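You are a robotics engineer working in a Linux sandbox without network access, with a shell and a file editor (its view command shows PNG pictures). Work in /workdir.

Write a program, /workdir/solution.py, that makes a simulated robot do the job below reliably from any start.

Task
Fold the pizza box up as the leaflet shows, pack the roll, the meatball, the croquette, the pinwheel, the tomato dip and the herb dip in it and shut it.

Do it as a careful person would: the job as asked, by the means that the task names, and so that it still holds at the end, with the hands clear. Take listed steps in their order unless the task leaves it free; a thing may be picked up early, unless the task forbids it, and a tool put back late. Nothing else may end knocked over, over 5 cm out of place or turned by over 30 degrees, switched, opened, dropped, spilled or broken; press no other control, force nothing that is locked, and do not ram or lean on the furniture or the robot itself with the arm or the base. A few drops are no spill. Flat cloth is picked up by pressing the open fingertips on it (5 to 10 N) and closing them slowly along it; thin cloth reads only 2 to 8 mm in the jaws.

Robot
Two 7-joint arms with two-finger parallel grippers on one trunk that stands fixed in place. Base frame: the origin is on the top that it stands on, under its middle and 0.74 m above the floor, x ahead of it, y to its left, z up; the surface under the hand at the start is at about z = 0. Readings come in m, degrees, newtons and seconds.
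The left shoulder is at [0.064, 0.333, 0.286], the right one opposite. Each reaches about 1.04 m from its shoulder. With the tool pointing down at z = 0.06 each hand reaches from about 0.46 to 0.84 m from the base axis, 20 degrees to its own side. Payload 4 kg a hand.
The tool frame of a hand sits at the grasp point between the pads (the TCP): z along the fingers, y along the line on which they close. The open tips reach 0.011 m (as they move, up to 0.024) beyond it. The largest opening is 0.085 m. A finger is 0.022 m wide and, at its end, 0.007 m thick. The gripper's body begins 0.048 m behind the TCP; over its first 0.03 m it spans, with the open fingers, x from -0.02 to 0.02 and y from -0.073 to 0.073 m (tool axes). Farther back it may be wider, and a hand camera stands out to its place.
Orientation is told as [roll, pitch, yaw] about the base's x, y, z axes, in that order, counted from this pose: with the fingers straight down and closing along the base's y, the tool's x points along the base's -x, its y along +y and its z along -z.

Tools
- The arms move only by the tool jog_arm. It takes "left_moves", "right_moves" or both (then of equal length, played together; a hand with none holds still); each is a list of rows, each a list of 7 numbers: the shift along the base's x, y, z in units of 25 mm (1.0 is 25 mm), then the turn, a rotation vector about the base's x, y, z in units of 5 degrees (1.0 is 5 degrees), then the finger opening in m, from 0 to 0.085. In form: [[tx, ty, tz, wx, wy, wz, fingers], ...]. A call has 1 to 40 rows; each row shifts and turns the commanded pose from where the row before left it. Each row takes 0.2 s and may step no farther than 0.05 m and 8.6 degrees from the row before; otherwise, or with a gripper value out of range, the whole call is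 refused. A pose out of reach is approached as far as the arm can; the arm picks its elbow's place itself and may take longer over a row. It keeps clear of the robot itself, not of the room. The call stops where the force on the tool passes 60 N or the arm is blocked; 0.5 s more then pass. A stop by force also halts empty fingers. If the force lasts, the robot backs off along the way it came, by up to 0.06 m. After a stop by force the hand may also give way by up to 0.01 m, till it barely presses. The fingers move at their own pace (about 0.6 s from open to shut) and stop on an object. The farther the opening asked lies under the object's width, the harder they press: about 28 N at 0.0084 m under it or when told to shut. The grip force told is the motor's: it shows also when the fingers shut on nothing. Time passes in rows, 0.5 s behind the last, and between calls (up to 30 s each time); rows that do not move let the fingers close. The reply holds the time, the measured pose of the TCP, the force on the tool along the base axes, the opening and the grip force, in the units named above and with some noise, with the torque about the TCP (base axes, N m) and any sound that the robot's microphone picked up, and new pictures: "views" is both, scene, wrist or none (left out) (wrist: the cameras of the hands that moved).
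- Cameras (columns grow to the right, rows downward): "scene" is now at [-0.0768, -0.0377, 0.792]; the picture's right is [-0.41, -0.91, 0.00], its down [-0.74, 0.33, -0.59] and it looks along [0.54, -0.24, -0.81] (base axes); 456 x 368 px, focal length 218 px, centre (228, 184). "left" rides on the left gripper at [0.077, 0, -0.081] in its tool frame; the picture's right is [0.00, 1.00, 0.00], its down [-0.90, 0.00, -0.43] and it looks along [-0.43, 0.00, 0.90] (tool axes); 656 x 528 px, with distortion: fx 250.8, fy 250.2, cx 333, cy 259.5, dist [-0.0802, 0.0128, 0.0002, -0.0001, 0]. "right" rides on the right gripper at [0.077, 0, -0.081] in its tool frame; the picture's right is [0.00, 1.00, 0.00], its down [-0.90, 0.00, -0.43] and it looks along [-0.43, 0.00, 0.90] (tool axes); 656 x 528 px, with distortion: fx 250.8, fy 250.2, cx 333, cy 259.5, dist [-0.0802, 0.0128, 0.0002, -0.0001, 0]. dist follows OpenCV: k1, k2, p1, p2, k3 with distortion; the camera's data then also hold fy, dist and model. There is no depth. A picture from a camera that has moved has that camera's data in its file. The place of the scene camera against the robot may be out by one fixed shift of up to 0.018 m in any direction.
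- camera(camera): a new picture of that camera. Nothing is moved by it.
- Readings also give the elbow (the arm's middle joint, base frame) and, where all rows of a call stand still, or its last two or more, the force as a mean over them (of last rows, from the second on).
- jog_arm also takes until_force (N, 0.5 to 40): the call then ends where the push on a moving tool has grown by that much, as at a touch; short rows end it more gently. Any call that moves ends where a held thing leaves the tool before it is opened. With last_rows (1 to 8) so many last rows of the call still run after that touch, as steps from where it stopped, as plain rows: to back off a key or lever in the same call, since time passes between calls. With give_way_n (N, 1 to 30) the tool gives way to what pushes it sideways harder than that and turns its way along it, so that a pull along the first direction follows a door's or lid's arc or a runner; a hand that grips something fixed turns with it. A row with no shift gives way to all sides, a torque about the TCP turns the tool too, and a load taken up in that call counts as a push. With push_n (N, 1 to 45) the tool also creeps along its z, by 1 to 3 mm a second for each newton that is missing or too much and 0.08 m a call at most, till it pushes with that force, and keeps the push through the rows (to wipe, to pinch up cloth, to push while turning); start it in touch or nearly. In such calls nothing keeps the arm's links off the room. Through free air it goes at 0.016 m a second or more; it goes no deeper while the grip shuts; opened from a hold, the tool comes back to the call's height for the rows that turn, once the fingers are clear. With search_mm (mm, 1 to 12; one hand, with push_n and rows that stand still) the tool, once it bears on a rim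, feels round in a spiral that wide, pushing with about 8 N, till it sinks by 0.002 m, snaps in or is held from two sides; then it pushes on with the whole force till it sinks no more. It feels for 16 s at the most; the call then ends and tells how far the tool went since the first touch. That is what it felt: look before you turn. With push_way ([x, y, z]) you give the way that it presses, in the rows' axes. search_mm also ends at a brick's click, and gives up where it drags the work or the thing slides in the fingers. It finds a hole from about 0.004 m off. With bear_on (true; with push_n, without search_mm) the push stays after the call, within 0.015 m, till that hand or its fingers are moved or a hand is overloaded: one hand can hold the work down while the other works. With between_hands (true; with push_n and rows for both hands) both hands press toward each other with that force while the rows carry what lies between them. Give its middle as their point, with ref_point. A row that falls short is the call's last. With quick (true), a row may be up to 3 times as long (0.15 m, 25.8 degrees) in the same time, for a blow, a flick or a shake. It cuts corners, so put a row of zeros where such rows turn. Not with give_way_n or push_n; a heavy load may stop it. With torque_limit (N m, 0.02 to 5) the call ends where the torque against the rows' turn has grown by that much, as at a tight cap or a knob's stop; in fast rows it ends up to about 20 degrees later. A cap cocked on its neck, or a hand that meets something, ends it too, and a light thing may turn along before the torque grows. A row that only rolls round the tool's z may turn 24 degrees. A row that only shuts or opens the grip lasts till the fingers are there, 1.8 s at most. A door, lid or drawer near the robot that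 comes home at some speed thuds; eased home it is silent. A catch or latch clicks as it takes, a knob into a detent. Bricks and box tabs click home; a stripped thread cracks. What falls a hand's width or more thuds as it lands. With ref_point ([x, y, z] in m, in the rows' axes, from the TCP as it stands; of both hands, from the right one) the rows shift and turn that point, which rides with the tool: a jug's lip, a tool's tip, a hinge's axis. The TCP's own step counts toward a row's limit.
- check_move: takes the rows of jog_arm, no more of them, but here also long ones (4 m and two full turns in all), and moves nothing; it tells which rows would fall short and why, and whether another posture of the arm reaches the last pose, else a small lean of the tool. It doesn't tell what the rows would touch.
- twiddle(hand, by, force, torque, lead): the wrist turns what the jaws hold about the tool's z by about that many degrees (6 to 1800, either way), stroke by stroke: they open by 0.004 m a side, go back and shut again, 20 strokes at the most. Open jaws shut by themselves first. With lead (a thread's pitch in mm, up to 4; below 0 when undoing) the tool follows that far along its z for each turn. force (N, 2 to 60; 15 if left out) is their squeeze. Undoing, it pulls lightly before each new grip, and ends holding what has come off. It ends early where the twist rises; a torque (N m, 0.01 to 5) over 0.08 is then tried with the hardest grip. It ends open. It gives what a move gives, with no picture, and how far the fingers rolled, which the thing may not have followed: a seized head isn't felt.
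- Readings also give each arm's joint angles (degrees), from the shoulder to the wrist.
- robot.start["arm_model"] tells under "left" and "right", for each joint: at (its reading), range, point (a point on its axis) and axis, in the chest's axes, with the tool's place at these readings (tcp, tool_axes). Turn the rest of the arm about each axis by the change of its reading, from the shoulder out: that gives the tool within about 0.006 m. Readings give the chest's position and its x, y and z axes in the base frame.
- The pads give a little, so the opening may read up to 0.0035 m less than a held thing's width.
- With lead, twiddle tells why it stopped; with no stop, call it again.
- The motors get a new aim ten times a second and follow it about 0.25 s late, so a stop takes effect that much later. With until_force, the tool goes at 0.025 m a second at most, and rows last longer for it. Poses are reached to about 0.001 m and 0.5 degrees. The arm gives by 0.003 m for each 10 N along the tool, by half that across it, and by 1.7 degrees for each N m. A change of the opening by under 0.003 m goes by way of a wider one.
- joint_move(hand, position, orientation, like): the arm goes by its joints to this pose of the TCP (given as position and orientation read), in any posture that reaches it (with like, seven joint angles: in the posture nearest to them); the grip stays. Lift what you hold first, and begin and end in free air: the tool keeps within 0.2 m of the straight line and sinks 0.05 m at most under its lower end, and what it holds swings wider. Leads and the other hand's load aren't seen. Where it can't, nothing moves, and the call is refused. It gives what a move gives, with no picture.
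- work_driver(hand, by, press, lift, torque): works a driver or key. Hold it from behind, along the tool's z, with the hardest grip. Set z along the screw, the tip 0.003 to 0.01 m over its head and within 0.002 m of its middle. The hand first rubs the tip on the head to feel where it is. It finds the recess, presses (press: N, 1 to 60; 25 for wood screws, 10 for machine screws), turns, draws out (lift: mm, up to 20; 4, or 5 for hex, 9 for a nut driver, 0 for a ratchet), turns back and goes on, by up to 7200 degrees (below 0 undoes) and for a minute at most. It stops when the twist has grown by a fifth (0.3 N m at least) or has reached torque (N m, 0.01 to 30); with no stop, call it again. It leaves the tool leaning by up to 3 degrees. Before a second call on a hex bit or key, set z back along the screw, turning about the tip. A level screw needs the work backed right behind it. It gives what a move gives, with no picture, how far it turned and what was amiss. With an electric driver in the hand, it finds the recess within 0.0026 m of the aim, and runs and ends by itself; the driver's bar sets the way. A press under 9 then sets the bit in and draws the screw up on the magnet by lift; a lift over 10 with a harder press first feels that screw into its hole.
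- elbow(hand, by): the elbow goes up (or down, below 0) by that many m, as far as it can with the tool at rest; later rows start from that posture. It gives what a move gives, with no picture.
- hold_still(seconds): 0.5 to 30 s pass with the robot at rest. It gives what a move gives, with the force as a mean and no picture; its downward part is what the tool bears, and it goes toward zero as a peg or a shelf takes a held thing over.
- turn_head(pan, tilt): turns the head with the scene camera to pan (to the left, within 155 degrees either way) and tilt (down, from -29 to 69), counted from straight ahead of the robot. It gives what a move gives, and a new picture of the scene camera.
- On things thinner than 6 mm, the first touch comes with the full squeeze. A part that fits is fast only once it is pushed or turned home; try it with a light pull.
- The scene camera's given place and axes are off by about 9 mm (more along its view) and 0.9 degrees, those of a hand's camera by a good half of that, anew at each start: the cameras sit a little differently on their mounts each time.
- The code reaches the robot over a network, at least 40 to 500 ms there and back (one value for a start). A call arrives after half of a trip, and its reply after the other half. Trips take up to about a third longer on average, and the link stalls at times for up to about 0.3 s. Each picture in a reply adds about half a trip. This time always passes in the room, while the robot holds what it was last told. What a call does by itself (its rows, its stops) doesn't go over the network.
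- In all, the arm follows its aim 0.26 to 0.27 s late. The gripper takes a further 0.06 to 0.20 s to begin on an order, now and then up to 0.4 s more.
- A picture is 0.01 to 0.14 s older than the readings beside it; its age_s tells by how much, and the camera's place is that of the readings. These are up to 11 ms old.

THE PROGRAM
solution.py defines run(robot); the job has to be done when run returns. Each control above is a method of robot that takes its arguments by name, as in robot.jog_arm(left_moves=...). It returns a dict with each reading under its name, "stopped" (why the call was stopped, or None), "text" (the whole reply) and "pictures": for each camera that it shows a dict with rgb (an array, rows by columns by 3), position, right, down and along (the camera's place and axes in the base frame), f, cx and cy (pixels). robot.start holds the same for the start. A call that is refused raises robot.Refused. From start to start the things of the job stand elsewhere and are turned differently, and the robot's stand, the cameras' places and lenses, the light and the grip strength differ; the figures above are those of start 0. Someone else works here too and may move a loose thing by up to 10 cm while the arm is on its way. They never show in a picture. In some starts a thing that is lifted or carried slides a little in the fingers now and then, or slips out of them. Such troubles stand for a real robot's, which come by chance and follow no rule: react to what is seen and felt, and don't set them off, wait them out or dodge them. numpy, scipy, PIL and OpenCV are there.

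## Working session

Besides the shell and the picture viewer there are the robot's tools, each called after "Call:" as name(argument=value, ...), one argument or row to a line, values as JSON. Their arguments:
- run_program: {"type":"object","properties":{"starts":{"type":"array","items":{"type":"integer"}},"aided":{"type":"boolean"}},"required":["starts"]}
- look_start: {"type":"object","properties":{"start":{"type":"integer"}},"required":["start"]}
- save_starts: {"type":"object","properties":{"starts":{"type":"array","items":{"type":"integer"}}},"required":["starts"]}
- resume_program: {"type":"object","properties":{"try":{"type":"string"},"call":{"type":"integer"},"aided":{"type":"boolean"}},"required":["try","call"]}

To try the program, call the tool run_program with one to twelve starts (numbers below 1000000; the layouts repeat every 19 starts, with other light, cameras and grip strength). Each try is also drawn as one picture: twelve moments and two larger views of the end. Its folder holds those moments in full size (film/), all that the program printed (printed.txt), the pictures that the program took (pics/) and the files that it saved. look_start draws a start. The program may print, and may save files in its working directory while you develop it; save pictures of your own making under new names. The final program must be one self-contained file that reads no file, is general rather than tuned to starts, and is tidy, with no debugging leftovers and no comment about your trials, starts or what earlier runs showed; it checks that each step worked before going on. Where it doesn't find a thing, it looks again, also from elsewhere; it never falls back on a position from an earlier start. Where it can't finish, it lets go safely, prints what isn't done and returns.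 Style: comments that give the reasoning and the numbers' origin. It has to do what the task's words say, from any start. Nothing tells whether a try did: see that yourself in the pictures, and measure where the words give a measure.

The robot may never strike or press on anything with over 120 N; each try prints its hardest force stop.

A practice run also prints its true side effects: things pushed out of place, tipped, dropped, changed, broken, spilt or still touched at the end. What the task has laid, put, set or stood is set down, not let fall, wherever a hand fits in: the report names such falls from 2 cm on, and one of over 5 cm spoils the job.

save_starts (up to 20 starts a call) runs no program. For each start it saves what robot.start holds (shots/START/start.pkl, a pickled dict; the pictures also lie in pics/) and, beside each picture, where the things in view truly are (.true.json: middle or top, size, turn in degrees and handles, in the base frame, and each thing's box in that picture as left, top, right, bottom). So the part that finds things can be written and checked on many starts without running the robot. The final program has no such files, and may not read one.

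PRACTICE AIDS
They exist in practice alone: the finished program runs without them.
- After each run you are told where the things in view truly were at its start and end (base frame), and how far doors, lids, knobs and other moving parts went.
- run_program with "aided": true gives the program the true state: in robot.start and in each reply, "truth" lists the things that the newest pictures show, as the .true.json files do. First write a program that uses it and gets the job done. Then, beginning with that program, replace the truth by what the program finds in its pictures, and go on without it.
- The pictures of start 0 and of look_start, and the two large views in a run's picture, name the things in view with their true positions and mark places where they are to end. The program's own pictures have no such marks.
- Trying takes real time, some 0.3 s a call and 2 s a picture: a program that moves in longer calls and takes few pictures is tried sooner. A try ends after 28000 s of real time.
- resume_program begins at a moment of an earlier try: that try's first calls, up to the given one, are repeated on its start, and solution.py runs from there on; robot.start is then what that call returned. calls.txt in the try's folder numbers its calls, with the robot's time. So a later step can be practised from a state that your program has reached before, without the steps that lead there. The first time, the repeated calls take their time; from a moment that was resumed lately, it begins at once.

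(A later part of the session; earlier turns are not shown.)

```bash
cd /workdir && wc -l src/*.py && cat src/h_plan.py
```

```text
   138 src/a_geometry.py
   245 src/b_arms.py
   121 src/c_box.py
   293 src/d_sight.py
   104 src/e_things.py
   108 src/f_room.py
   264 src/g_steps.py
   171 src/h_plan.py
   351 src/i_worker.py
   380 src/j_job.py
    11 src/k_run.py
  2186 total
# ---------------------------------------------------------------- where to do each step

NEEDED = 10.0  # The margin that a plan leaves, since the box creeps by some mm under each fold.
AMPLE = 25.0
Choice = namedtuple("Choice", "margin hand route helps")


def choices(arms, step, box, avoid):
    """For each hand and route, the margin with which the step can be done, and that of each help."""
    if step.action == "pack":
        avoid = box.balls()
    ranked = [(min(arms.ease(hand, box.pose(*keys), avoid).min() for keys in step.key_poses[route]), hand, route)
              for hand in HANDS for route in step.routes[hand]]
    helpers = {}
    for ease, hand, route in sorted(ranked, key=lambda entry: -entry[0]):
        helps = []
        for phase, poses in enumerate(step.help_poses if ease > 0 else ()):
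            if (hand, phase) not in helpers:
                poses = box.pose(*poses)
                # A hand that holds the card down needs table under it, and an arm that isn't soft from stretching.
                backed = np.minimum(arms.room.inside(arms.room.table, poses.tip) - 10,
                                    (800 - norm((poses.tip - SHOULDER[OTHER[hand]])[..., :2])) / 3)
                backed[poses.tip[..., 2] > 15] = np.inf
                helpers[hand, phase] = (np.minimum(arms.ease(OTHER[hand], poses, avoid), backed).min(-1),
                                        postures(OTHER[hand], poses)[1])
            margins, balls = helpers[hand, phase]
            margins = np.where(step.fitting[route][phase], margins, -99)
            margins[margins > 0] = np.minimum(margins[margins > 0], gaps(
                balls[margins > 0], swept(hand, box.pose(*step.key_poses[route][phase]))).min(-1))
            helps.append(margins)
        yield ease, Choice(min([ease] + [margins.max() for margins in helps]), hand, route, helps)


def best_margin(arms, step, box, avoid):
    best = -99.0
    for ease, choice in choices(arms, step, box, avoid):
        best = max(best, choice.margin)
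        if best >= min(ease, AMPLE):
            break
    return best


class Ways:
    """The places to which the box can be slid from where it stands, and the ways there."""

    def __init__(self, room, box, avoid):
        self.room, self.avoid = room, avoid
        points = box.at((0, 0), 0).points()
        cells = np.round(points / (22, 22, 30))
        self.points = np.vstack([points[np.unique(cells, axis=0, return_index=True)[1]], *box.at((0, 0), 0).outlines()])
        # A flat blank offers no hold to turn it by.
        turns = np.arange(0, 360, 6) if wall_grips(box) else [0]
        start = vec(*box.origin[:2], box.yaw)
        axes = [np.arange(low + (value - low) % 20, high, 20) for value, low, high in
                zip(start, np.minimum(start[:2] - 1, (120, -520)), np.maximum(start[:2] + 1, (540, 520)))]
        self.nodes = np.stack(np.meshgrid(*axes, box.yaw + np.array(turns), indexing="ij"), -1)
        numbers = np.arange(self.nodes.size // 3).reshape(self.nodes.shape[:3])
        self.spaces = np.concatenate([self.space(sheet.reshape(-1, 3)) for sheet in self.nodes])
        self.nodes = self.nodes.reshape(-1, 3)
        first = self.nearest(start)
        costs = np.where(self.spaces < min(self.spaces[first], 4) - 4, np.inf, 1 + np.maximum(20 - self.spaces, 0) ** 2 / 16)
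        padded = np.pad(np.pad(numbers, [(1, 1), (1, 1), (0, 0)], "edge"), [(0, 0), (0, 0), (1, 1)], "wrap")
        links = []
        for shift in list(itertools.product((0, 1, 2), repeat=3))[:13]:
            a, b = numbers.ravel(), padded[tuple(slice(k, k + n) for k, n in zip(shift, numbers.shape))].ravel()
            usable = np.isfinite(costs[a] + costs[b]) & (a != b) & (len(turns) > 1 or shift[2] == 1)
            a, b = a[usable], b[usable]
            links.append((self.apart(self.nodes[a], self.nodes[b]) * (costs[a] + costs[b]) / 2, a, b))
        lengths, a, b = map(np.concatenate, zip(*links))
        self.lengths, self.before = dijkstra(sparse.csr_matrix((lengths, (a, b)), (len(costs),) * 2), False, first, True)

    @staticmethod
    def apart(a, b):
        """Between places (x, y, yaw); a degree moves the card by about 2.5."""
        return np.hypot(norm((a - b)[..., :2]), 2.5 * wrap((a - b)[..., 2]))

    def nearest(self, place):
        return np.argmin(self.apart(self.nodes, place))

    def space(self, places):
        """For each place, how far the card is from all else and from hanging too far over the table's edge."""
        points = self.points @ np.swapaxes(turn(Z, places[:, 2]), 1, 2) + (places * vec(1, 1, 0))[:, None]
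        low, high = points[:, self.points[:, 2] < 45], points[:, self.points[:, 2] > 25]
        spaces = [self.room.space(low), self.room.clearance(high), self.room.inside(self.room.table, low) + 110,
                  self.room.inside(self.room.table, np.stack([places, points.mean(1)], 1)) - 65]
        spaces += [norm((low - ball[:3])[..., :2]) - ball[3] for ball in self.avoid]
        return np.hstack(spaces).min(1)

    def between(self, a, b):
        return np.linspace(a, np.r_[b[:2], a[2] + wrap(b[2] - a[2])], int(self.apart(a, b) / 8) + 2)

    def to(self, goal):
        """Close places along a way to the goal that runs straight wherever there is room."""
        chain = [self.nearest(goal)]
        if np.isinf(self.lengths[chain[0]]):
            raise Failed("no free way for the box")
        while self.before[chain[0]] >= 0:
            chain.insert(0, self.before[chain[0]])
        stops, way, here = np.vstack([self.nodes[chain], goal]), [self.nodes[chain[:1]]], 0
        spaces = np.minimum(self.space(stops), 18)
        while here < len(stops) - 1:
            there = next((k for k in range(len(stops) - 1, here + 1, -1)
                          if self.space(self.between(stops[here], stops[k])).min() > spaces[here:k + 1].min() - 1), here + 1)
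            way.append(self.between(stops[here], stops[there])[1:])
            here = there
        return np.vstack(way)


def wall_grips(box):
    """Ways to take hold of the walls that stand upright, in the box's own frame."""
    walls = [name for name in SIDES if box.folds[name] > 65] + ["front wall"] * int(box.folds["inner wall"] > 80)
    return [BLANK.crease(name, along).pose((-3.4 * (name == "front wall"), 0, 15 + lean / 5), down(camera, lean, toward),
                                           26 + 80 * abs(cosd(box.folds[name])))
            for name in walls for along in (0, -45, 45) for camera in (90, 270)
            for lean, toward in ((0, 0), (20, 90), (20, 270))]


def run_at(arms, groups, box, avoid, needed=NEEDED):
    """The steps that can be done one after the other with the box at this place, and a score for the place."""
    done, least = [], AMPLE
    for group in groups:
        margins = np.array([best_margin(arms, step, box, avoid) for step in group])
        if group[-1].action == "shut_lid":
            # The box isn't to be moved once it is packed.
            margins[:] = margins.min()
        able = margins >= needed
        done += [step for step, can in zip(group, able) if can]
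        least = margins[able].min(initial=least)
        if not able.all():
            return done, len(done) + .4 * np.clip(1 + (margins[~able] - needed) / 60, 0, 1).mean() + .4 * least / AMPLE
        for step in group:
            box = box.folded(step.folds)
    return done, len(done) + .4 * least / AMPLE


def next_station(arms, groups, box, avoid):
    """The best place that the box can be slid to, the way there and the steps that can be done there."""
    ways, tried, random = Ways(arms.room, box, avoid), {}, np.random.default_rng(0)
    places = ways.nodes
    free = np.flatnonzero(np.isfinite(ways.lengths) & (ways.spaces > 12))
    for _ in range(8):
        # Random places first, then ever closer neighbours of the best.
        for count, parents, spread in ((160, 0, 0), (10, 6, 80), (10, 3, 45), (10, 2, 30), (10, 1, 30)):
            best = sorted(tried, key=lambda node: -tried[node][1])[:parents]
            for near in [free[ways.apart(places[free], places[node]) < spread] for node in best] or [free]:
                for node in random.permutation(np.setdiff1d(near, list(tried)))[:count]:
                    steps, score = run_at(arms, groups, box.at(places[node, :2], places[node, 2]), avoid)
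                    score += min(ways.spaces[node], 30) / 150 - min(ways.lengths[node], 3000) / 10000
                    tried[node] = steps, score + bool(steps)
        node = max(tried, key=lambda node: tried[node][1], default=None)
        if node is not None and tried[node][0]:
            return box.at(places[node, :2], places[node, 2]), ways.to(places[node]), tried[node][0]
    raise Failed("there is no place where the arms can " + groups[0][0].name)


def plan_stations(arms, groups, box, avoid):
    """Places for the box, each with the way there and as long a run of steps as the two arms can do there."""
    # The blank may lie partly under an arm's foot, where it can't be folded.
    free = min(norm(box.points() - ball[:3]).min() - ball[3] for ball in BODY) > 0
    steps = run_at(arms, groups, box, avoid, NEEDED if len(groups) > 1 else 2)[0] if free else []
    stations = [(box, vec(*box.origin[:2], box.yaw)[None], steps)]
    while True:
        box, _, steps = stations[-1]
        for step in steps:
            box = box.folded(step.folds)
        groups = [rest for rest in ([step for step in group if step not in steps] for group in groups) if rest]
        if not groups:
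            return stations
        stations.append(next_station(arms, groups, box, avoid))
```

```bash
cd /workdir && cat src/j_job.py src/k_run.py
```

```text
# ---------------------------------------------------------------- the job

class Job(Worker):
    def __init__(self, robot):
        super().__init__(robot)
        self.folding, self.closing = folding_steps(), closing_steps()
        self.slots = dict(SLOTS)
        self.done = []
        self.tries = 0

    def take_up(self, step):
        """Choose a hand, a route and the other hand's poses for a step."""
        arms, options = self.arms, []
        for _, choice in choices(arms, step, self.box, self.thing_balls()):
            if choice.margin <= 0:
                continue
            other, helps = OTHER[choice.hand], []
            start = self.box.pose(*choice.route.legs[0][0])
            merit = min(choice.margin, AMPLE) - np.abs(postures(choice.hand, start)[0] - arms.joints(choice.hand)).max() / 90
            for phase, margins in enumerate(choice.helps):
                poses = stack(self.placed([poses[0] for poses in step.helps[phase]]))
                # A hand that holds the box already had best stay, and the more upright it is the better it presses.
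                stays = self.bears_at(other, poses) & (margins > 6)
                merits = (np.minimum(margins, min(choice.margin, AMPLE)) + 15 * stays - 20 * (1 + poses.R[:, 2, 2])
                          - np.abs(postures(other, poses)[0] - arms.joints(other)).max(1) / 180 - 99 * (margins <= 0))
                merit += merits.max() - min(choice.margin, AMPLE)
                helps.append(step.helps[phase][np.argmax(merits)])
            options.append((merit, choice.hand, choice.route, helps))
        if not options:
            raise Failed("the arms cannot do this where the box stands")
        return max(options, key=lambda option: option[0])[1:]

    def bears_at(self, hand, poses):
        here = self.arms.measured(hand)
        return ((self.holder == hand) & (norm(poses.tip - here.tip) < 12)
                & (np.abs(poses.R - self.arms.told[hand].R).max((-1, -2)) < .1))

    def begin(self, step, force=42):
        """Have one hand hold the box down and the other hover where it starts to work."""
        hand, route, helps = self.take_up(step)
        other, spot = OTHER[hand], helps[0][0]
        if not self.bears_at(other, self.box.pose(*spot)):
            self.rise(hand)
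            self.bear_on(other, spot, force)
        self.approach(hand, self.box.pose(*route.legs[0][0]))
        if self.holder != other:
            # The holding hand had to let this one pass.
            self.holder = hand
            self.bear_on(other, spot, force)
        self.look()
        return hand, route, helps

    def finish(self, step, hand, doubt=4, **least):
        """Lift the hand and see that the creases rest at these angles at least."""
        self.rise(hand)
        folds = self.look(step.folds, doubt)
        for name, angle in least.items():
            if folds[name] < angle:
                raise Failed("the %s rests at only %.0f degrees" % (name, folds[name]))

    def prise(self, hand, route, length, push, least=45):
        """Lift a flat panel by friction on its 3 mm edge, by that angle at least, so that it stays off the table."""
        arms = self.arms
        for attempt in range(4):
            frame = self.box.child(route.crease.origin, route.crease.yaw)
            arms.move(hand, pusher(frame, route.camera, length + 7, -.7))
            bite, angle = .4 * push, 0
            while angle < 60:
                # The arm is stiffer upward than sideways, so it is told to bite less that way.
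                out, z = (length - bite) * cosd(angle) - .5 * bite * sind(angle), (length - .4 * bite) * sind(angle) - .7
                arms.trace(hand, [pusher(frame, route.camera, out, z)], rest=3)
                force = arms.force(hand) @ frame.R
                felt = np.hypot(force[0], force[2]) if angle else force[0]
                if bite > 28 or angle and felt < 2:
                    break
                angle += 7 if angle or felt > .87 * push else 0
                bite += np.clip(.6 * (push * (1 + .04 * attempt) - felt), -3, 4)
                frame = frame.child((0, .4 * force[1]))
            arms.trace(hand, [pusher(frame, route.camera, length + 9, max(z, 2))], pace=8, rest=0)
            if angle >= least or bite > 28:
                return
        raise Failed("the fingers slipped off the card's edge")

    def push_up(self, step, length):
        """Get under the step's panel and push it along its route."""
        hand, route, _ = self.begin(step)
        if self.box.folds[step.subject] < 14:
            # A crease yields at 0.19 N m, and with a friction of 0.55 a push of 15 N gives that with a margin.
            self.prise(hand, route, length, 15)
            self.look({step.subject: 22})
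        poses = self.placed(route.legs[0])
        self.arms.trace(hand, poses, pace=7, rest=1)
        return hand, poses

    def fold_side(self, step):
        arms = self.arms
        hand, poses = self.push_up(step, 39.5)
        low, depth = poses[-1].tip[2], 0
        while arms.measured(hand).tip[2] > low + 1 and arms.force(hand)[2] < 30 and depth < 16:
            depth += np.clip(arms.measured(hand).tip[2] - low, 1.5, 4)
            arms.trace(hand, [shifted(poses[-1], -depth * Z)], rest=3)
        arms.trace(hand, poses[-2:-7:-1], pace=9, rest=0)
        self.finish(step, hand, **{step.subject: 75})

    def loosen(self, step):
        hand, poses = self.push_up(step, 32)
        self.arms.trace(hand, [raised(poses[0], 20)], pace=9, rest=0)
        self.finish(step, hand, **{step.subject: 12})

    def fold_ear(self, step):
        hand, route, _ = self.begin(step)
        side = PANELS[step.subject].parent
        if self.box.folds[side] < 60:
            self.done = [name for name in self.done if side not in name]
            raise Failed("the %s has sunk" % side)
        stroke, back = map(self.placed, route.legs)
        self.arms.move(hand, stroke[0])
        self.arms.trace(hand, stroke, pace=9)
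        self.arms.trace(hand, back, pace=9, rest=0)
        self.finish(step, hand, **{step.subject: 68})

    def straighten(self, step):
        """Folding the ears pulls the sides open, and the front wall won't roll over unless they are upright."""
        hand, route, _ = self.begin(step)
        self.arms.move(hand, *self.placed(route.legs[0]))
        self.finish(step, hand, **{step.subject: 78})

    def raise_front(self, step):
        hand, route, _ = self.begin(step)
        if 2 * self.box.folds["front wall"] + self.box.folds["wall top"] + self.box.folds["inner wall"] < 16:
            # Under 8.5 N the fingers slip. Over 12.7 N the strip buckles at its last crease, which then takes
            # more than its share of the roll, so that the tabs end too high to lock.
            self.prise(hand, route, 63.5, 10.3, 60)
        self.approach(hand, self.box.pose(*route.legs[1][0]))
        self.look({"front wall": 7, "wall top": 6, "inner wall": 1})
        poses = self.placed(route.legs[1])
        self.arms.move(hand, poses[0])
        self.arms.trace(hand, poses + poses[:3:-1], pace=8)
        self.finish(step, hand, **{"front wall": 8})

    def lock_front(self, step):
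        arms = self.arms
        hand, route, _ = self.begin(step)

        def jaws(*points):
            return self.placed([hook(route.crease, route.camera, out, z, 0, w) for out, z, w in points])

        if self.box.folds["wall top"] + self.box.folds["inner wall"] < 120:
            roll = self.placed(route.legs[0])
            arms.move(hand, roll[0])
            arms.creep(hand, roll[1:])
        arms.move(hand, self.box.pose(*route.legs[1][0]), rest=2)
        self.look({"front wall": 47, "wall top": 56, "inner wall": 30})
        clicks = arms.clicks
        arms.creep(hand, self.placed(route.legs[1][1:]))
        for z in range(10, -3, -3):
            arms.creep(hand, jaws((2, z, 24)))
            if arms.measured(hand).tip[2] < 12:
                break
        arms.creep(hand, jaws((2, 10, 17), (1, 12, 10)))
        # Both walls with an ear between them measure 9.5. While the tabs stick on the floor, the jaws rise a little.
        for z in np.arange(14, 30, 2):
            arms.creep(hand, jaws((-3, z, 0)))
            if arms.measured(hand).w < 11:
                break
        squeezed, z = arms.measured(hand).w < 11, arms.measured(hand).tip[2] - 7
        # They open while they push down, so that the tabs stay over their slots. A press from above clicks them home.
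        arms.creep(hand, jaws((-3, z + 4, 0), (-3, z, 0), (-.5, z, 5), (1, z, 8.2), (11, z, 28)))
        arms.move(hand, *jaws((11, 62, 28), (-4, 62, 0)), rest=3)
        if not squeezed:
            raise Failed("the inner wall did not come up against the front wall")
        self.press(hand, jaws((-4, 43, 0))[0], 18)
        self.finish(step, hand, **({} if arms.clicks >= clicks + 2 else {"front wall": 83}))
        self.fixed = FRONT_LOCKED

    def raise_back(self, step):
        arms = self.arms
        hand, route, _ = self.begin(step, 30)
        take, swing = map(self.placed, route.legs)
        arms.move(hand, *take)
        if arms.grip(hand, 0) < 1.5:
            raise Failed("the fingers missed the flap")
        arms.trace(hand, swing, pace=6)
        arms.grip(hand, 60)
        arms.move(hand, shifted(arms.told[hand], -45 * arms.told[hand].R[:, 2]))
        self.finish(step, hand, **{"back wall": 25})

    def fold_flap(self, step):
        arms = self.arms
        hand, route, _ = self.begin(step, 30)
        tip_over, squeeze = map(self.placed, route.legs)
        arms.move(hand, tip_over[1])
        arms.trace(hand, tip_over[2:] + squeeze, pace=6, rest=5)
        layers = arms.measured(hand).w / CARD
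        arms.grip(hand, 75)
        arms.move(hand, shifted(arms.told[hand], -60 * arms.told[hand].R[:, 2]))
        self.finish(step, hand)
        if not 1.4 < layers < 3.2:
            raise Failed("the jaws did not fold the flap flat")

    def fold_wings(self, step):
        hand, route, (other,) = self.take_up(step)
        legs = {hand: route.legs[0], OTHER[hand]: other}
        for hand in HANDS:
            self.rise(hand)
        for hand, leg in legs.items():
            self.approach(hand, self.box.pose(*leg[0]))
            self.holder = hand
        self.look()
        self.arms.trace_both({hand: self.placed(leg + leg[::-1]) for hand, leg in legs.items()}, pace=7)
        self.box = self.box.folded(step.folds)
        for hand in HANDS:
            self.rise(hand)
        self.look(step.folds, doubt=10)

    def packing(self, name, place=None):
        return packing_step(name, *self.slots[name], self.usable_grips(name, place))

    def pack(self, step):
        name = step.subject
        hand, route, _ = self.take_up(self.packing(name))
        self.rise(OTHER[hand])
        self.make_way(OTHER[hand], swept(hand, self.placed(route.legs[0])))
        self.pick_up(name, hand, route.grip)
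        self.carry(self.box.pose(*route.legs[0][0]))
        self.look()
        self.set_down(self.box.pose(*route.legs[0][0]))
        self.packed.append(name)

    def tuck_wings(self, step):
        arms = self.arms
        hand, route, (holding, squeeze) = self.begin(step, 16)
        other, over = OTHER[hand], self.placed(route.legs[0])
        arms.move(hand, over[0])
        arms.trace(hand, over, pace=6)
        # The lid no longer pushes the box along, so the holding hand can go to the other wing.
        arms.move(other, *self.placed(holding[1:]))
        self.box = self.box.folded({"back wall": 90, "lid": 40})
        beside = shifted(squeeze[0], np.sign(squeeze[0].tip) * X * 25)
        arms.travel(other, self.placed([beside]), HOVER, [self.box.balls()])
        self.look()
        arms.move(other, self.box.pose(*squeeze[0]))
        self.clamp({hand: self.placed(route.legs[1]), other: self.placed(squeeze)})
        self.rise(other)
        self.finish(step, hand, 12, lid=55, **dict.fromkeys(WINGS, 42))

    def clamp(self, legs):
        """Both hands squeeze the wings along their legs. They are told farther in by as much as the arms give."""
        arms, across, extra = self.arms, self.box.R[:, 0], np.zeros(2)
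        for poses in list(zip(*legs.values()))[1:-1]:
            for _ in range(6):
                arms.trace_both({hand: [shifted(pose, by * across)] for hand, pose, by in zip(legs, poses, extra)}, rest=3)
                short = np.array([pose.tip - arms.measured(hand).tip for hand, pose in zip(legs, poses)]) @ across
                extra = np.clip(extra + .8 * short, -20, 20)
                if np.abs(short).max() < 1.5:
                    break
            if max(arms.force(hand)[2] for hand in HANDS) > 20:
                arms.trace_both({hand: leg[:1] for hand, leg in legs.items()})
                raise Failed("a wing came down on the wall")
        arms.trace_both({hand: leg[-1:] for hand, leg in legs.items()})

    def shut_lid(self, step):
        hand, route, _ = self.take_up(step)
        self.approach(hand, self.box.pose(*route.legs[0][0]))
        self.look()
        for pose in self.placed(route.legs[0]):
            self.arms.trace(hand, [pose], pace=6)
            if norm(self.arms.force(hand)) > 25:
                raise Failed("the lid is blocked")
        # From above, a lid that has sprung up a little looks shut. A shut one lies under the walls' tops.
        self.arms.move(hand, raised(pose, HOVER), rest=15)
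        sprung = self.lower(hand, raised(pose, 44), 3, 2)
        self.finish(step, hand, lid=76)
        if sprung:
            raise Failed("the lid does not stay shut")

    def clear_way(self, stations):
        """Set aside the dips that stand where the box or the hands will need to be."""
        card = np.vstack([box.at(place[:2], place[2]).points() for box, way, _ in stations for place in way[::-3]])
        taken = np.ones(COARSE.shape, bool)
        taken[tuple(np.round(COARSE.index(card)).astype(int).T)] = False
        # The fingers work up to 50 beside the card.
        away = ndimage.distance_transform_edt(taken, COARSE.cell) - 50
        last = stations[-1][0].folded({"back wall": 43, "lid": 10, "flap": 96})
        points, self.hover = COARSE.points().reshape(-1, 3), 90
        for name in [name for name in DIPS if name not in self.packed]:
            present = look_up(away, COARSE.index(self.things[name].origin[None]))[0]
            if present > 35:
                continue
            room = np.min([away.ravel(), self.room.space(points) - 10, self.room.inside(self.room.table, points) - 20]
                          + [norm(points - ball[:3]) - ball[3] - 10 for ball in self.thing_balls(name)]
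                          + [norm(points - foot[:3]) - foot[3] - 70 for foot in BODY[BODY[:, 2] == 0]], 0)
            merit = np.minimum(room, 45) - norm(points - self.things[name].origin) / 60
            for end in (self.things[name].origin, last.origin):
                # Where nothing tall stands on the way there and on to the box, the dip can be carried low.
                merit += .5 * np.minimum(self.room.clearance(np.linspace(points, end, 25) + 60 * Z).min(0), 35)
            sources = self.usable_grips(name)
            for index in [index for index in np.argsort(-merit)[::3] if room[index] > max(present, 22)]:
                place = Frame(points[index])
                able = [(hand, grip) for hand in HANDS for grip in sources[hand] if self.grasp(name, hand, grip, place)[1] > 12]
                if able and best_margin(self.arms, self.packing(name, place), last, None) > 8:
                    hand, grip = able[0]
                    goal = self.grasp(name, hand, grip, place)[0]
                    self.make_way(OTHER[hand], swept(hand, [goal]))
                    self.pick_up(name, hand, grip)
                    self.carry(goal)
                    self.set_down(goal)
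                    break

    def let_go(self):
        """Put back what is in the hand, let go of the card and draw the hands back."""
        arms = self.arms
        if arms.load and arms.measured(arms.load[0]).w > KINDS[arms.load[1]].width - 12:
            source = arms.load[2]
            self.carry(source)
            self.set_down(source)
        arms.load = None
        for hand in sorted(HANDS, key=lambda hand: hand == self.holder):
            if arms.measured(hand).w > arms.told[hand].w + 1.5:
                arms.grip(hand, min(arms.measured(hand).w + 20, OPEN))
            self.rise(hand)

    def recover(self):
        """After a mishap, let go and see how things stand."""
        arms, load = self.arms, self.arms.load
        if load:
            self.things[load[1]] = Frame(arms.told[load[0]].tip[:2])
        self.let_go()
        self.look(doubt=15, anywhere=True)
        if not load:
            return
        hand, name, _ = load
        arms.grip(hand, OPEN)
        if not self.spot(name, hand):
            self.seek(name, self.things[name].origin)
        spot = self.box.local(self.things[name].origin)[:2]
        if self.fixed and all(np.abs(spot) < (85, 62)) and not any(self.usable_grips(name).values()):
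            # It has fallen into a corner of the box, and takes the slot that is nearest.
            owner = min(KINDS.keys() - self.packed, key=lambda other: norm(spot - self.slots[other][0]))
            self.slots[owner] = self.slots[name]
            self.packed.append(name)

    def remaining(self):
        packing = [self.packing(name) for name in KINDS if name not in self.packed]
        return [rest for rest in ([step for step in group if step.name not in self.done]
                                  for group in self.folding + [packing + self.closing]) if rest]

    def undone(self):
        folding, closing = ([step.name for step in steps if step.name not in self.done]
                            for steps in (sum(self.folding, []), self.closing))
        return folding + ["pack the " + name for name in KINDS if name not in self.packed] + closing

    def work(self):
        """Plan and do what remains; after a mishap let go, look and plan anew."""
        self.survey()
        for mishaps in itertools.count():
            try:
                if mishaps:
                    self.recover()
                stations = plan_stations(self.arms, self.remaining(), self.box, self.thing_balls(*DIPS))
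                if len(stations) > 1 or stations[0][2][0].action != "pack":
                    self.clear_way(stations)
                for _, way, steps in stations:
                    self.move_box(way[-1])
                    for step in steps:
                        self.do(step)
                return
            except Failed as failure:
                self.tries += 1
                if self.tries > 3 or mishaps > 12:
                    raise
                print("Trying again:", failure)

    def do(self, step):
        self.hover = step.hover
        getattr(self, step.action)(step)
        self.done.append(step.name)
        self.tries = 0


def run(robot):
    job = Job(robot)
    try:
        job.work()
    except (Failed, robot.Refused) as failure:
        print("Giving up:", failure)
        print("Not done:", "; ".join(job.undone()))
    try:
        job.let_go()
    except (Failed, robot.Refused) as failure:
        print("The hands could not be drawn back:", failure)
```

```bash
cd /workdir && cat src/i_worker.py && grep -n "def packing_step" -A22 src/g_steps.py && cat mk.sh ed.py offl.py
```

```text
# ---------------------------------------------------------------- looking, moving about and handling things

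HIGH = 350.0
# Places (x, y toward the arm's own side, the camera's side) from which the hands look over the table.
PARKED = (340, 400, -90)
INNER_LOOKOUTS = [PARKED, (450, 250, 10), (380, -60, -90), (250, -20, 180), (450, 60, 60)]
OUTER_LOOKOUTS = [(330, 650, -90), (170, 640, 90)]


def lookout(hand, x, y, camera):
    return Pose(vec(x, y * SIDE[hand], HIGH), down(camera * SIDE[hand]), 0.0)


class Worker:
    """The robot with what it knows of the table, and the moves that all steps are made of."""

    def __init__(self, robot):
        self.robot, self.room = robot, Room()
        self.arms = Arms(robot, self.room)
        self.mounts, self.things, self.packed = {}, {}, []
        self.box = BLANK
        self.fixed = {}  # The folds that are locked.
        self.hover = HIGH
        self.holder = None  # The hand that has to stay where it is.

    def view(self, camera):
        return View(self.robot.camera(camera=camera)["pictures"][camera], self.mounts[camera],
                    np.vstack([BODY] + [self.arms.balls(hand) for hand in HANDS]))

    def tour(self, hand, places):
        """Views from those of the places that the room allows; the hand ends parked."""
        views = []
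        for pose in [lookout(hand, *place) for place in places]:
            if self.arms.ease(hand, [pose])[0] > 0:
                self.approach(hand, pose)
                views.append(self.view(hand))
        self.approach(hand, lookout(hand, *PARKED))
        return views

    def survey(self):
        """Find the blank, correct the cameras by it, find the things and map the table."""
        arms, raising = self.arms, {}
        for hand in HANDS:
            # Farther than 540 from its shoulder an arm can't get its hand that high.
            outward = (arms.told[hand].tip - SHOULDER[hand]) * vec(1, 1, 0)
            raising[hand] = [shifted(raised(arms.told[hand], HIGH), -unit(outward) * max(0, norm(outward) - 540))._replace(w=0)]
        arms.trace_both(raising, pace=12)
        for _ in range(3):
            self.mounts = {camera: Mount(camera) for camera in HANDS + ("scene",)}
            for hand in HANDS:
                self.tour(hand, [])
            arms.reply = self.robot.turn_head(pan=0, tilt=62)
            tours = [self.tour(hand, INNER_LOOKOUTS) for hand in HANDS] + [[self.view("scene")]]
            views = sum(tours, [])
            for tour in tours[:2]:
                sight_fingertips(tour)
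            for view in views:
                view.mask_robot()
            box, met = fit_box(search_box(BLANK, [tour[0] for tour in tours]), views, 8, RIGID, calibrate=True)
            if met > .8:
                break
        else:
            raise Failed("the flat blank was not found")
        self.box = Box(box.origin, box.yaw)
        self.room.survey(views, self.box, {})
        for hand in HANDS:
            if self.box.origin[1] * SIDE[hand] > 0:
                views += self.tour(hand, OUTER_LOOKOUTS)
        around = self.box.origin, 450
        self.things = self.find(views, dict.fromkeys(KINDS, around))
        if "croquette" in self.things:
            # Drawings on the leaflet are as brown as most of the food, but none is as orange as the croquette.
            tray = self.things["croquette"].origin, 115
            self.things = self.find(views, {name: tray if KINDS[name].foot else around for name in KINDS})
        for name in KINDS.keys() - self.things.keys():
            self.seek(name, self.box.origin)
        self.room.survey(views, self.box, self.things)

    def find(self, views, near):
        """The places beside the box of those things in `near` that the views show."""
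        card = self.box.points()
        return find_things(views, near, lambda point: norm(card - point).min() > 15
                           and self.room.inside(self.room.table, point) > 0)

    def seek(self, name, point):
        """Look for a thing from all sides."""
        for hand in HANDS:
            self.tour(hand, [])
        views = sum((self.tour(hand, OUTER_LOOKOUTS + INNER_LOOKOUTS) for hand in HANDS), [self.view("scene")])
        near = {other: (frame.origin, 5) for other, frame in self.things.items() if other not in self.packed}
        found = self.find(views, {**near, name: (point, 150)})
        if name not in found:
            raise Failed("the %s was not found" % name)
        self.things[name] = found[name]

    def spot(self, name, hand):
        """Correct a thing's place by this hand's camera; returns whether it was seen."""
        found = pinpoint(self.view(hand), name, self.things[name].origin,
                         [frame.origin for other, frame in self.things.items() if other != name])
        self.things[name] = found or self.things[name]
        return bool(found)

    def look(self, expected=None, doubt=4.0, anywhere=False):
        """Fit the box to new pictures; `expected` has the folds that should have changed. Returns all folds."""
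        before = self.box
        self.box = recognise(before, expected or {}, self.fixed, [self.view(camera) for camera in self.mounts], doubt)
        moved = norm(self.box.origin - before.origin) + 2 * abs(wrap(self.box.yaw - before.yaw))
        if moved > 15 + 3 * doubt and not anywhere:
            raise Failed("the box is not where it was")
        return self.box.folds

    def placed(self, poses):
        return [self.box.pose(*pose) for pose in poses]

    def thing_balls(self, *but, packed=False):
        return np.array([(*frame.origin[:2], 8, KINDS[name].length / 2 + 4) for name, frame in self.things.items()
                         if name not in but and (packed or name not in self.packed)]).reshape(-1, 4)

    def rise(self, hand):
        arms = self.arms
        pose = arms.told[hand]._replace(tip=arms.measured(hand).tip)
        if self.holder == hand:
            # The push is taken off along the way it came, so that the card isn't dragged.
            self.holder = None
            arms.trace(hand, [pose], pace=4, rest=0)
        pose = arms.told[hand]
        height = next((z for z in (self.hover, (self.hover + HOVER) / 2)
                       if arms.ease(hand, [raised(pose, z)], arms.balls(OTHER[hand]))[0] > 0), HOVER)
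        try:
            if pose.tip[2] < height - 1:
                arms.move(hand, raised(pose, height))
        except Blocked:
            if arms.told[hand].tip[2] < WALL + 10:
                raise

    def make_way(self, hand, needed):
        """Take this hand aside if it is near the balls `needed`."""
        if gaps(self.arms.balls(hand)[:, :3], needed) < 35:
            try:
                self.retreat(hand, needed, 70)
            except Blocked:
                self.retreat(OTHER[hand], needed, 200)
                self.retreat(hand, needed, 70)

    def retreat(self, hand, needed, distance):
        """Take a hand about that far from the balls `needed`, from the other arm and from the box."""
        arms = self.arms
        self.rise(hand)
        needed = np.vstack([needed, arms.balls(OTHER[hand]), self.box.balls()])
        places = [Frame(SHOULDER[hand][:2], yaw).pose((r, 0, z), down(camera), arms.told[hand].w)
                  for yaw in range(-90, 91, 15) for r in (270, 340, 410, 480) for z in (130, 220, 330)
                  for camera in (-120, -60, 0, 60, 120)]
        places = [place for place, ease in zip(places, arms.ease(hand, places)) if ease > 15]
        joints, balls, _ = postures(hand, places)
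        merit = np.minimum([gaps(some, needed) for some in balls], distance)
        merit -= np.abs(joints - arms.joints(hand)).max(1) / 10
        arms.travel(hand, [places[k] for k in np.argsort(-merit)[:40]], HOVER, [self.box.balls()])

    def approach(self, hand, pose):
        """Bring a hand to hover over a pose."""
        arms, goal = self.arms, raised(pose, self.hover)
        self.rise(hand)
        if self.holder != OTHER[hand]:
            self.make_way(OTHER[hand], swept(hand, [pose, goal]))
        if abs(arms.told[hand].w - pose.w) > 1:
            arms.move(hand, arms.told[hand]._replace(w=pose.w), rest=2)
        floor = min(goal.tip[2], arms.told[hand].tip[2])
        try:
            arms.travel(hand, [goal], floor, [self.box.balls()])
        except Blocked:
            self.retreat(OTHER[hand], swept(hand, [pose, goal]), 200)
            arms.travel(hand, [goal], floor, [self.box.balls()])

    def press(self, hand, pose, force):
        """Press straight down at the pose with that force.

        The arm gives by 1 for each 1 to 4.5 N, and as it does it shoves sideways, where it is softer still.
        """
        aim = shifted(pose, -force / 4.5 * Z)
        for _ in range(8):
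            self.arms.trace(hand, [aim], pace=4, rest=3)
            excess = self.arms.force(hand) - force * Z
            if norm(excess) < 1.5 + .07 * force:
                break
            aim = shifted(aim, np.clip(excess / vec(2, 2, 2.8), -8, 8))
            if norm(aim.tip - pose.tip) > 31:
                # Any farther from its aim, the arm would count as blocked.
                break
        if excess[2] < -.6 * force:
            raise Failed("the hand met nothing to press on")

    def bear_on(self, hand, local, force):
        """Set a hand on the box at a pose in the box's frame, after a last look, and press."""
        self.approach(hand, self.box.pose(*local))
        self.look()
        self.arms.move(hand, shifted(self.box.pose(*local), 4 * Z))
        self.press(hand, self.box.pose(*local), force)
        self.holder = hand

    def follow(self, grips, way):
        """The hand and grip that can follow the box farthest along the way, and how many of its places that is."""
        best = []
        for hand, grip in itertools.product(HANDS, grips):
            poses = stack([Frame(place[:2], place[2]).pose(*grip) for place in way])
            eases = np.minimum.accumulate(np.minimum(*(self.arms.ease(hand, raised(poses, z), self.thing_balls())
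                                                       for z in (0, HOVER))))
            count = np.sum(eases > 3)
            merit = min(eases[count - 1], AMPLE) - 100 * (1 + grip.R[2, 2]) - norm(grip.tip - vec(0, 60, 0)) / 30
            best.append((count, merit, hand, grip))
        count, _, hand, grip = max(best, key=lambda entry: entry[:2], default=(0, 0, None, None))
        if count < 2:
            raise Failed("no hand can move the box")
        return hand, grip, count

    def move_box(self, goal):
        """Slide the box over the table to the place (x, y, yaw)."""
        arms, self.hover = self.arms, HOVER
        for _ in range(10):
            card = self.box.at((0, 0), 0).balls()
            grips = [grip for grip in wall_grips(self.box) if gaps(hand_balls(stack([grip, raised(grip, HOVER)])), card).min() > 5]
            here = vec(*self.box.origin[:2], self.box.yaw)
            goal = goal if wall_grips(self.box) else np.r_[goal[:2], here[2]]
            if Ways.apart(here, goal) < 7:
                return
            way = Ways(self.room, self.box, self.thing_balls()).to(goal)
            for hand in HANDS:
                self.rise(hand)
            if not wall_grips(self.box):
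                self.drag(way[:9])
                continue
            hand, grip, count = self.follow(grips, way)
            boxes = [self.box.at(place[:2], place[2]) for place in way[:count]]
            poses = [box.pose(grip.tip, grip.R) for box in boxes]
            self.make_way(OTHER[hand], np.vstack([swept(hand, poses[::-6])] + [box.balls()[::3] for box in boxes[::-6]]))
            self.approach(hand, self.box.pose(*grip))
            self.look()
            arms.move(hand, self.box.pose(*grip))
            if arms.grip(hand, 0) < 1.5:
                raise Failed("the fingers missed the wall")
            arms.trace(hand, poses[1:], pace=14)
            arms.grip(hand, 26)
            self.box = boxes[-1]
            self.rise(hand)
            self.look(doubt=8)
        raise Failed("the box does not follow")

    def drag(self, way):
        """Drag the flat blank under the fingertips, which slip so that it follows 0.7 of their stroke."""
        stroke = (way[-1] - way[0]) * vec(1, 1, 0) / .7
        grips = [hold(u, v, CARD, lean, toward, camera) for u, v in ((0, 0), (0, 30), (0, -30), (45, 0), (-45, 0))
                 for lean, camera in ((0, 0), (20, 0), (20, 180)) for toward in range(0, 360, 45)]
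        hand, grip, count = self.follow(grips, np.linspace(way[0], way[0] + stroke, 9))
        stroke *= (count - 1) / 8
        self.make_way(OTHER[hand], swept(hand, [shifted(self.box.pose(*grip), stroke * t) for t in (0, 1)]))
        self.bear_on(hand, grip, 16)
        self.arms.trace(hand, [shifted(self.arms.told[hand], stroke)], pace=8)
        self.box = self.box.at(self.box.origin + .7 * stroke, self.box.yaw)
        self.rise(hand)
        self.look(doubt=15)

    def grasp(self, name, hand, grip, place=None):
        """The best pose for that grip on a thing where it lies, or at another place, and its margin."""
        place, kind = place or self.things[name], KINDS[name]
        poses = [with_opening(place.child((0, 0), yaw).pose(*grip), kind.width + 16)
                 for yaw in range(0, 360, 15 if kind.width == kind.length else 180)]
        avoid = np.vstack([self.thing_balls(name, packed=True), self.box.balls(8)])
        # The map is too coarse for the last 30 down to the tray.
        margins = np.min([self.arms.ease(hand, raised(stack(poses), z), avoid) for z in (45, 90)]
                         + [gaps(hand_balls(stack(poses)), avoid) + 15], 0)
        roll = postures(hand, poses)[0][:, 6]
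        best = np.argmax(np.minimum(margins, 15) - np.abs(roll) / 100 - np.abs(roll - self.arms.joints(hand)[6]) / 50)
        return poses[best], margins[best]

    def usable_grips(self, name, place=None):
        """For each hand the grips with which it can take a thing: the upright one if possible."""
        upright, *leaning = grips(name)
        return {hand: [upright] if self.grasp(name, hand, upright, place)[1] > 5 else
                [grip for grip in leaning if self.grasp(name, hand, grip, place)[1] > 5] for hand in HANDS}

    def lower(self, hand, pose, force, pace):
        """Go down toward the pose till something is touched; returns whether it was."""
        start = self.arms.told[hand]
        count = min(int(norm(pose.tip - start.tip) / pace) + 1, 40)
        return bool(self.arms.send({hand: [blend(start, pose, (k + 1) / count) for k in range(count)]}, until_force=force))

    def check_held(self, hand, name):
        if not KINDS[name].width - 12 < self.arms.measured(hand).w < KINDS[name].length + 5:
            raise Failed("the %s is not between the fingers" % name)

    def pick_up(self, name, hand, grip):
        for _ in range(4):
            self.approach(hand, self.grasp(name, hand, grip)[0])
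            if not self.spot(name, hand):
                self.seek(name, self.things[name].origin)
                self.approach(hand, self.grasp(name, hand, grip)[0])
                self.spot(name, hand)
            pose, margin = self.grasp(name, hand, grip)
            if margin < 0:
                raise Failed("the %s is out of this hand's reach" % name)
            here = self.arms.told[hand]
            if norm((pose.tip - here.tip)[:2]) < 10 and norm(turn_between(here.R, pose.R)) < 70:
                break
        else:
            raise Failed("the %s does not stay in one place" % name)
        self.arms.move(hand, raised(pose, 45))
        if self.lower(hand, pose, 5, 4):
            raise Failed("the fingers came down on something")
        self.arms.grip(hand, 0)
        self.check_held(hand, name)
        self.arms.load = hand, name, self.arms.told[hand]

    def carry(self, goal):
        """Take the load to over the goal. It stays as low as it can, where a slip does little harm."""
        arms, (hand, name, _) = self.arms, self.arms.load
        goal = with_opening(goal, 0)
        way = arms.way(hand, [raised(pose, HOVER) for pose in (arms.told[hand], arms.told[hand], goal)])
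        tops = np.vstack([self.box.points(), COARSE.points()[self.room.heights > 0]
                          + Z * self.room.heights[self.room.heights > 0, None]]
                         + [ball[:3] + turn(Z, np.arange(0, 360, 45)) @ vec(20, 0, 30) for ball in self.thing_balls(name, packed=True)])
        avoid = np.vstack([arms.balls(OTHER[hand]), self.box.balls()])
        gone = np.r_[0, np.cumsum(norm(np.diff(way.tip, axis=0)))]
        options = []
        for bend in itertools.product(range(-150, 151, 50), repeat=2):
            tips = way.tip * vec(1, 1, 0) + sind(180 * gone / max(gone[-1], 1))[:, None] * vec(*bend, 0)
            # The thing hangs 12.5 under the fingertips and passes 13 over whatever lies within 55 of them.
            needed = np.array([tops[norm((tops - tip)[:, :2]) < 55, 2].max(initial=0) for tip in tips]) + 25.5
            tips[:, 2] = (needed - norm(tips[:, None] - tips)).max(1)
            margin = arms.ease(hand, way._replace(tip=tips), avoid).min()
            options.append((min(margin, 8) * 50 - tips[:, 2].mean() - norm(vec(*bend)) / 10, margin, tips))
        _, margin, tips = max(options, key=lambda option: option[0])
        if margin > 0:
            arms.trace(hand, [Pose(tip, R, 0) for tip, R in zip(tips, way.R)], pace=16, rest=0)
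        else:
            self.approach(hand, goal)
        self.check_held(hand, name)

    def set_down(self, pose):
        """Lower the load at the pose until it stands, and let go."""
        arms, (hand, name, _) = self.arms, self.arms.load
        pose = with_opening(pose, 0)
        arms.move(hand, raised(pose, arms.told[hand].tip[2]))
        if self.lower(hand, shifted(pose, 9 * Z), 6, 5) and arms.told[hand].tip[2] > pose.tip[2] + 18:
            raise Failed("something is in the way of the " + name)
        self.lower(hand, shifted(pose, -7 * Z), 2.5, 1.2)
        self.check_held(hand, name)
        arms.load = None
        self.things[name] = Frame((*pose.tip[:2], KINDS[name].foot), azimuth(pose.R[:, 0]))
        arms.grip(hand, arms.measured(hand).w + 11)
        self.rise(hand)


252:def packing_step(name, spot, yaw, usable):
253-    """`usable` lists for each hand the grips with which it can pick the thing up."""
254-    routes = {hand: [Route([Frame((*spot, CARD), yaw + half).pose(*grip)], grip=grip) for grip in usable[hand]
255-                     for half in (0, 180)] for hand in HANDS}
256-    return Step("pack the " + name, "pack", routes, [], {}, 90, subject=name)
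257-
258-
259-def folding_steps():
260-    """In the leaflet's order; within a group the order is free."""
261-    return [[side_step(hand) for hand in HANDS], [ear_step(name) for name in EARS],
262-            [straighten_step(hand) for hand in HANDS], *front_steps(), loosening_steps(), *lid_steps(), [wings_step()]]
263-
264-
#!/bin/bash
# mk.sh [stop=TEXT] [detail=f,g] [RUN CALL]
cd /workdir; python3 - "$@" <<'P'
import sys,pickle,glob,zlib
o=dict(x.split('=',1) for x in sys.argv[1:] if '=' in x); a=[x for x in sys.argv[1:] if '=' not in x]; r=None
if a:
    h=pickle.load(open('runs/'+a[0].replace('_','_start')+'/hist.pkl','rb')); r=zlib.compress(pickle.dumps((h[int(a[1])],h['room'])))
open('solution.py','w').write(''.join(open(f).read() for f in sorted(glob.glob('src/[a-j]*.py')))+f'RESUME={r!r}\nSTOP={o.get("stop")!r}\nDETAIL={o.get("detail","").split(",")!r}\n'+open('dev/harness.py').read())
P
python3 -m py_compile solution.py
def sub(f,a,b,n=1):
    p='/workdir/'+(f if '/' in f else [x for x in __import__('glob').glob('src/'+f+'_*.py')][0]); s=open(p).read()
    assert s.count(a)==n,(f,s.count(a),a[:60]); open(p,'w').write(s.replace(a,b))
def between(f,a,b,new):
    p='/workdir/'+(f if '/' in f else [x for x in __import__('glob').glob('src/'+f+'_*.py')][0]); s=open(p).read()
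    assert s.count(a)==1,(f,s.count(a),a[:60]); i=s.index(a); j=s.index(b,i+1) if b else len(s); open(p,'w').write(s[:i]+new+s[j:])
import glob,pickle,time,sys
exec(''.join(open(f).read() for f in sorted(glob.glob('/workdir/src/[a-j]*.py'))))
np.set_printoptions(precision=1,suppress=True,linewidth=200)
_G=[]
def job_of(run,call=None):
    h=pickle.load(open('/workdir/runs/'+run.replace('_','_start')+'/hist.pkl','rb')); room=h['room']
    ks=sorted(k for k in h if k!='room'); d=h[call or ks[0]]
    j=object.__new__(Job); j.room=Room(); j.arms=object.__new__(Arms); j.arms.room=j.room
    if not _G: _G.extend([folding_steps(),closing_steps()])
    j.folding,j.closing=_G; j.slots=dict(SLOTS); j.mounts={}
    j.box=Box(*d['box']); j.things={k:Frame(*f) for k,f in d['things'].items()}
    for c,m in d['mounts'].items(): vars(j.mounts.setdefault(c,Mount(c))).update(m)
    j.arms.told={h:Pose(*p) for h,p in d['told'].items()}; vars(j).update(d['plain'])
    j.arms.reply={h+'_joint angles':postures(h,j.arms.told[h])[0] for h in HANDS}
    j.room.table=room[0]; j.room.free=room[1].astype(float); j.room.set_heights(room[2])
    return j
```

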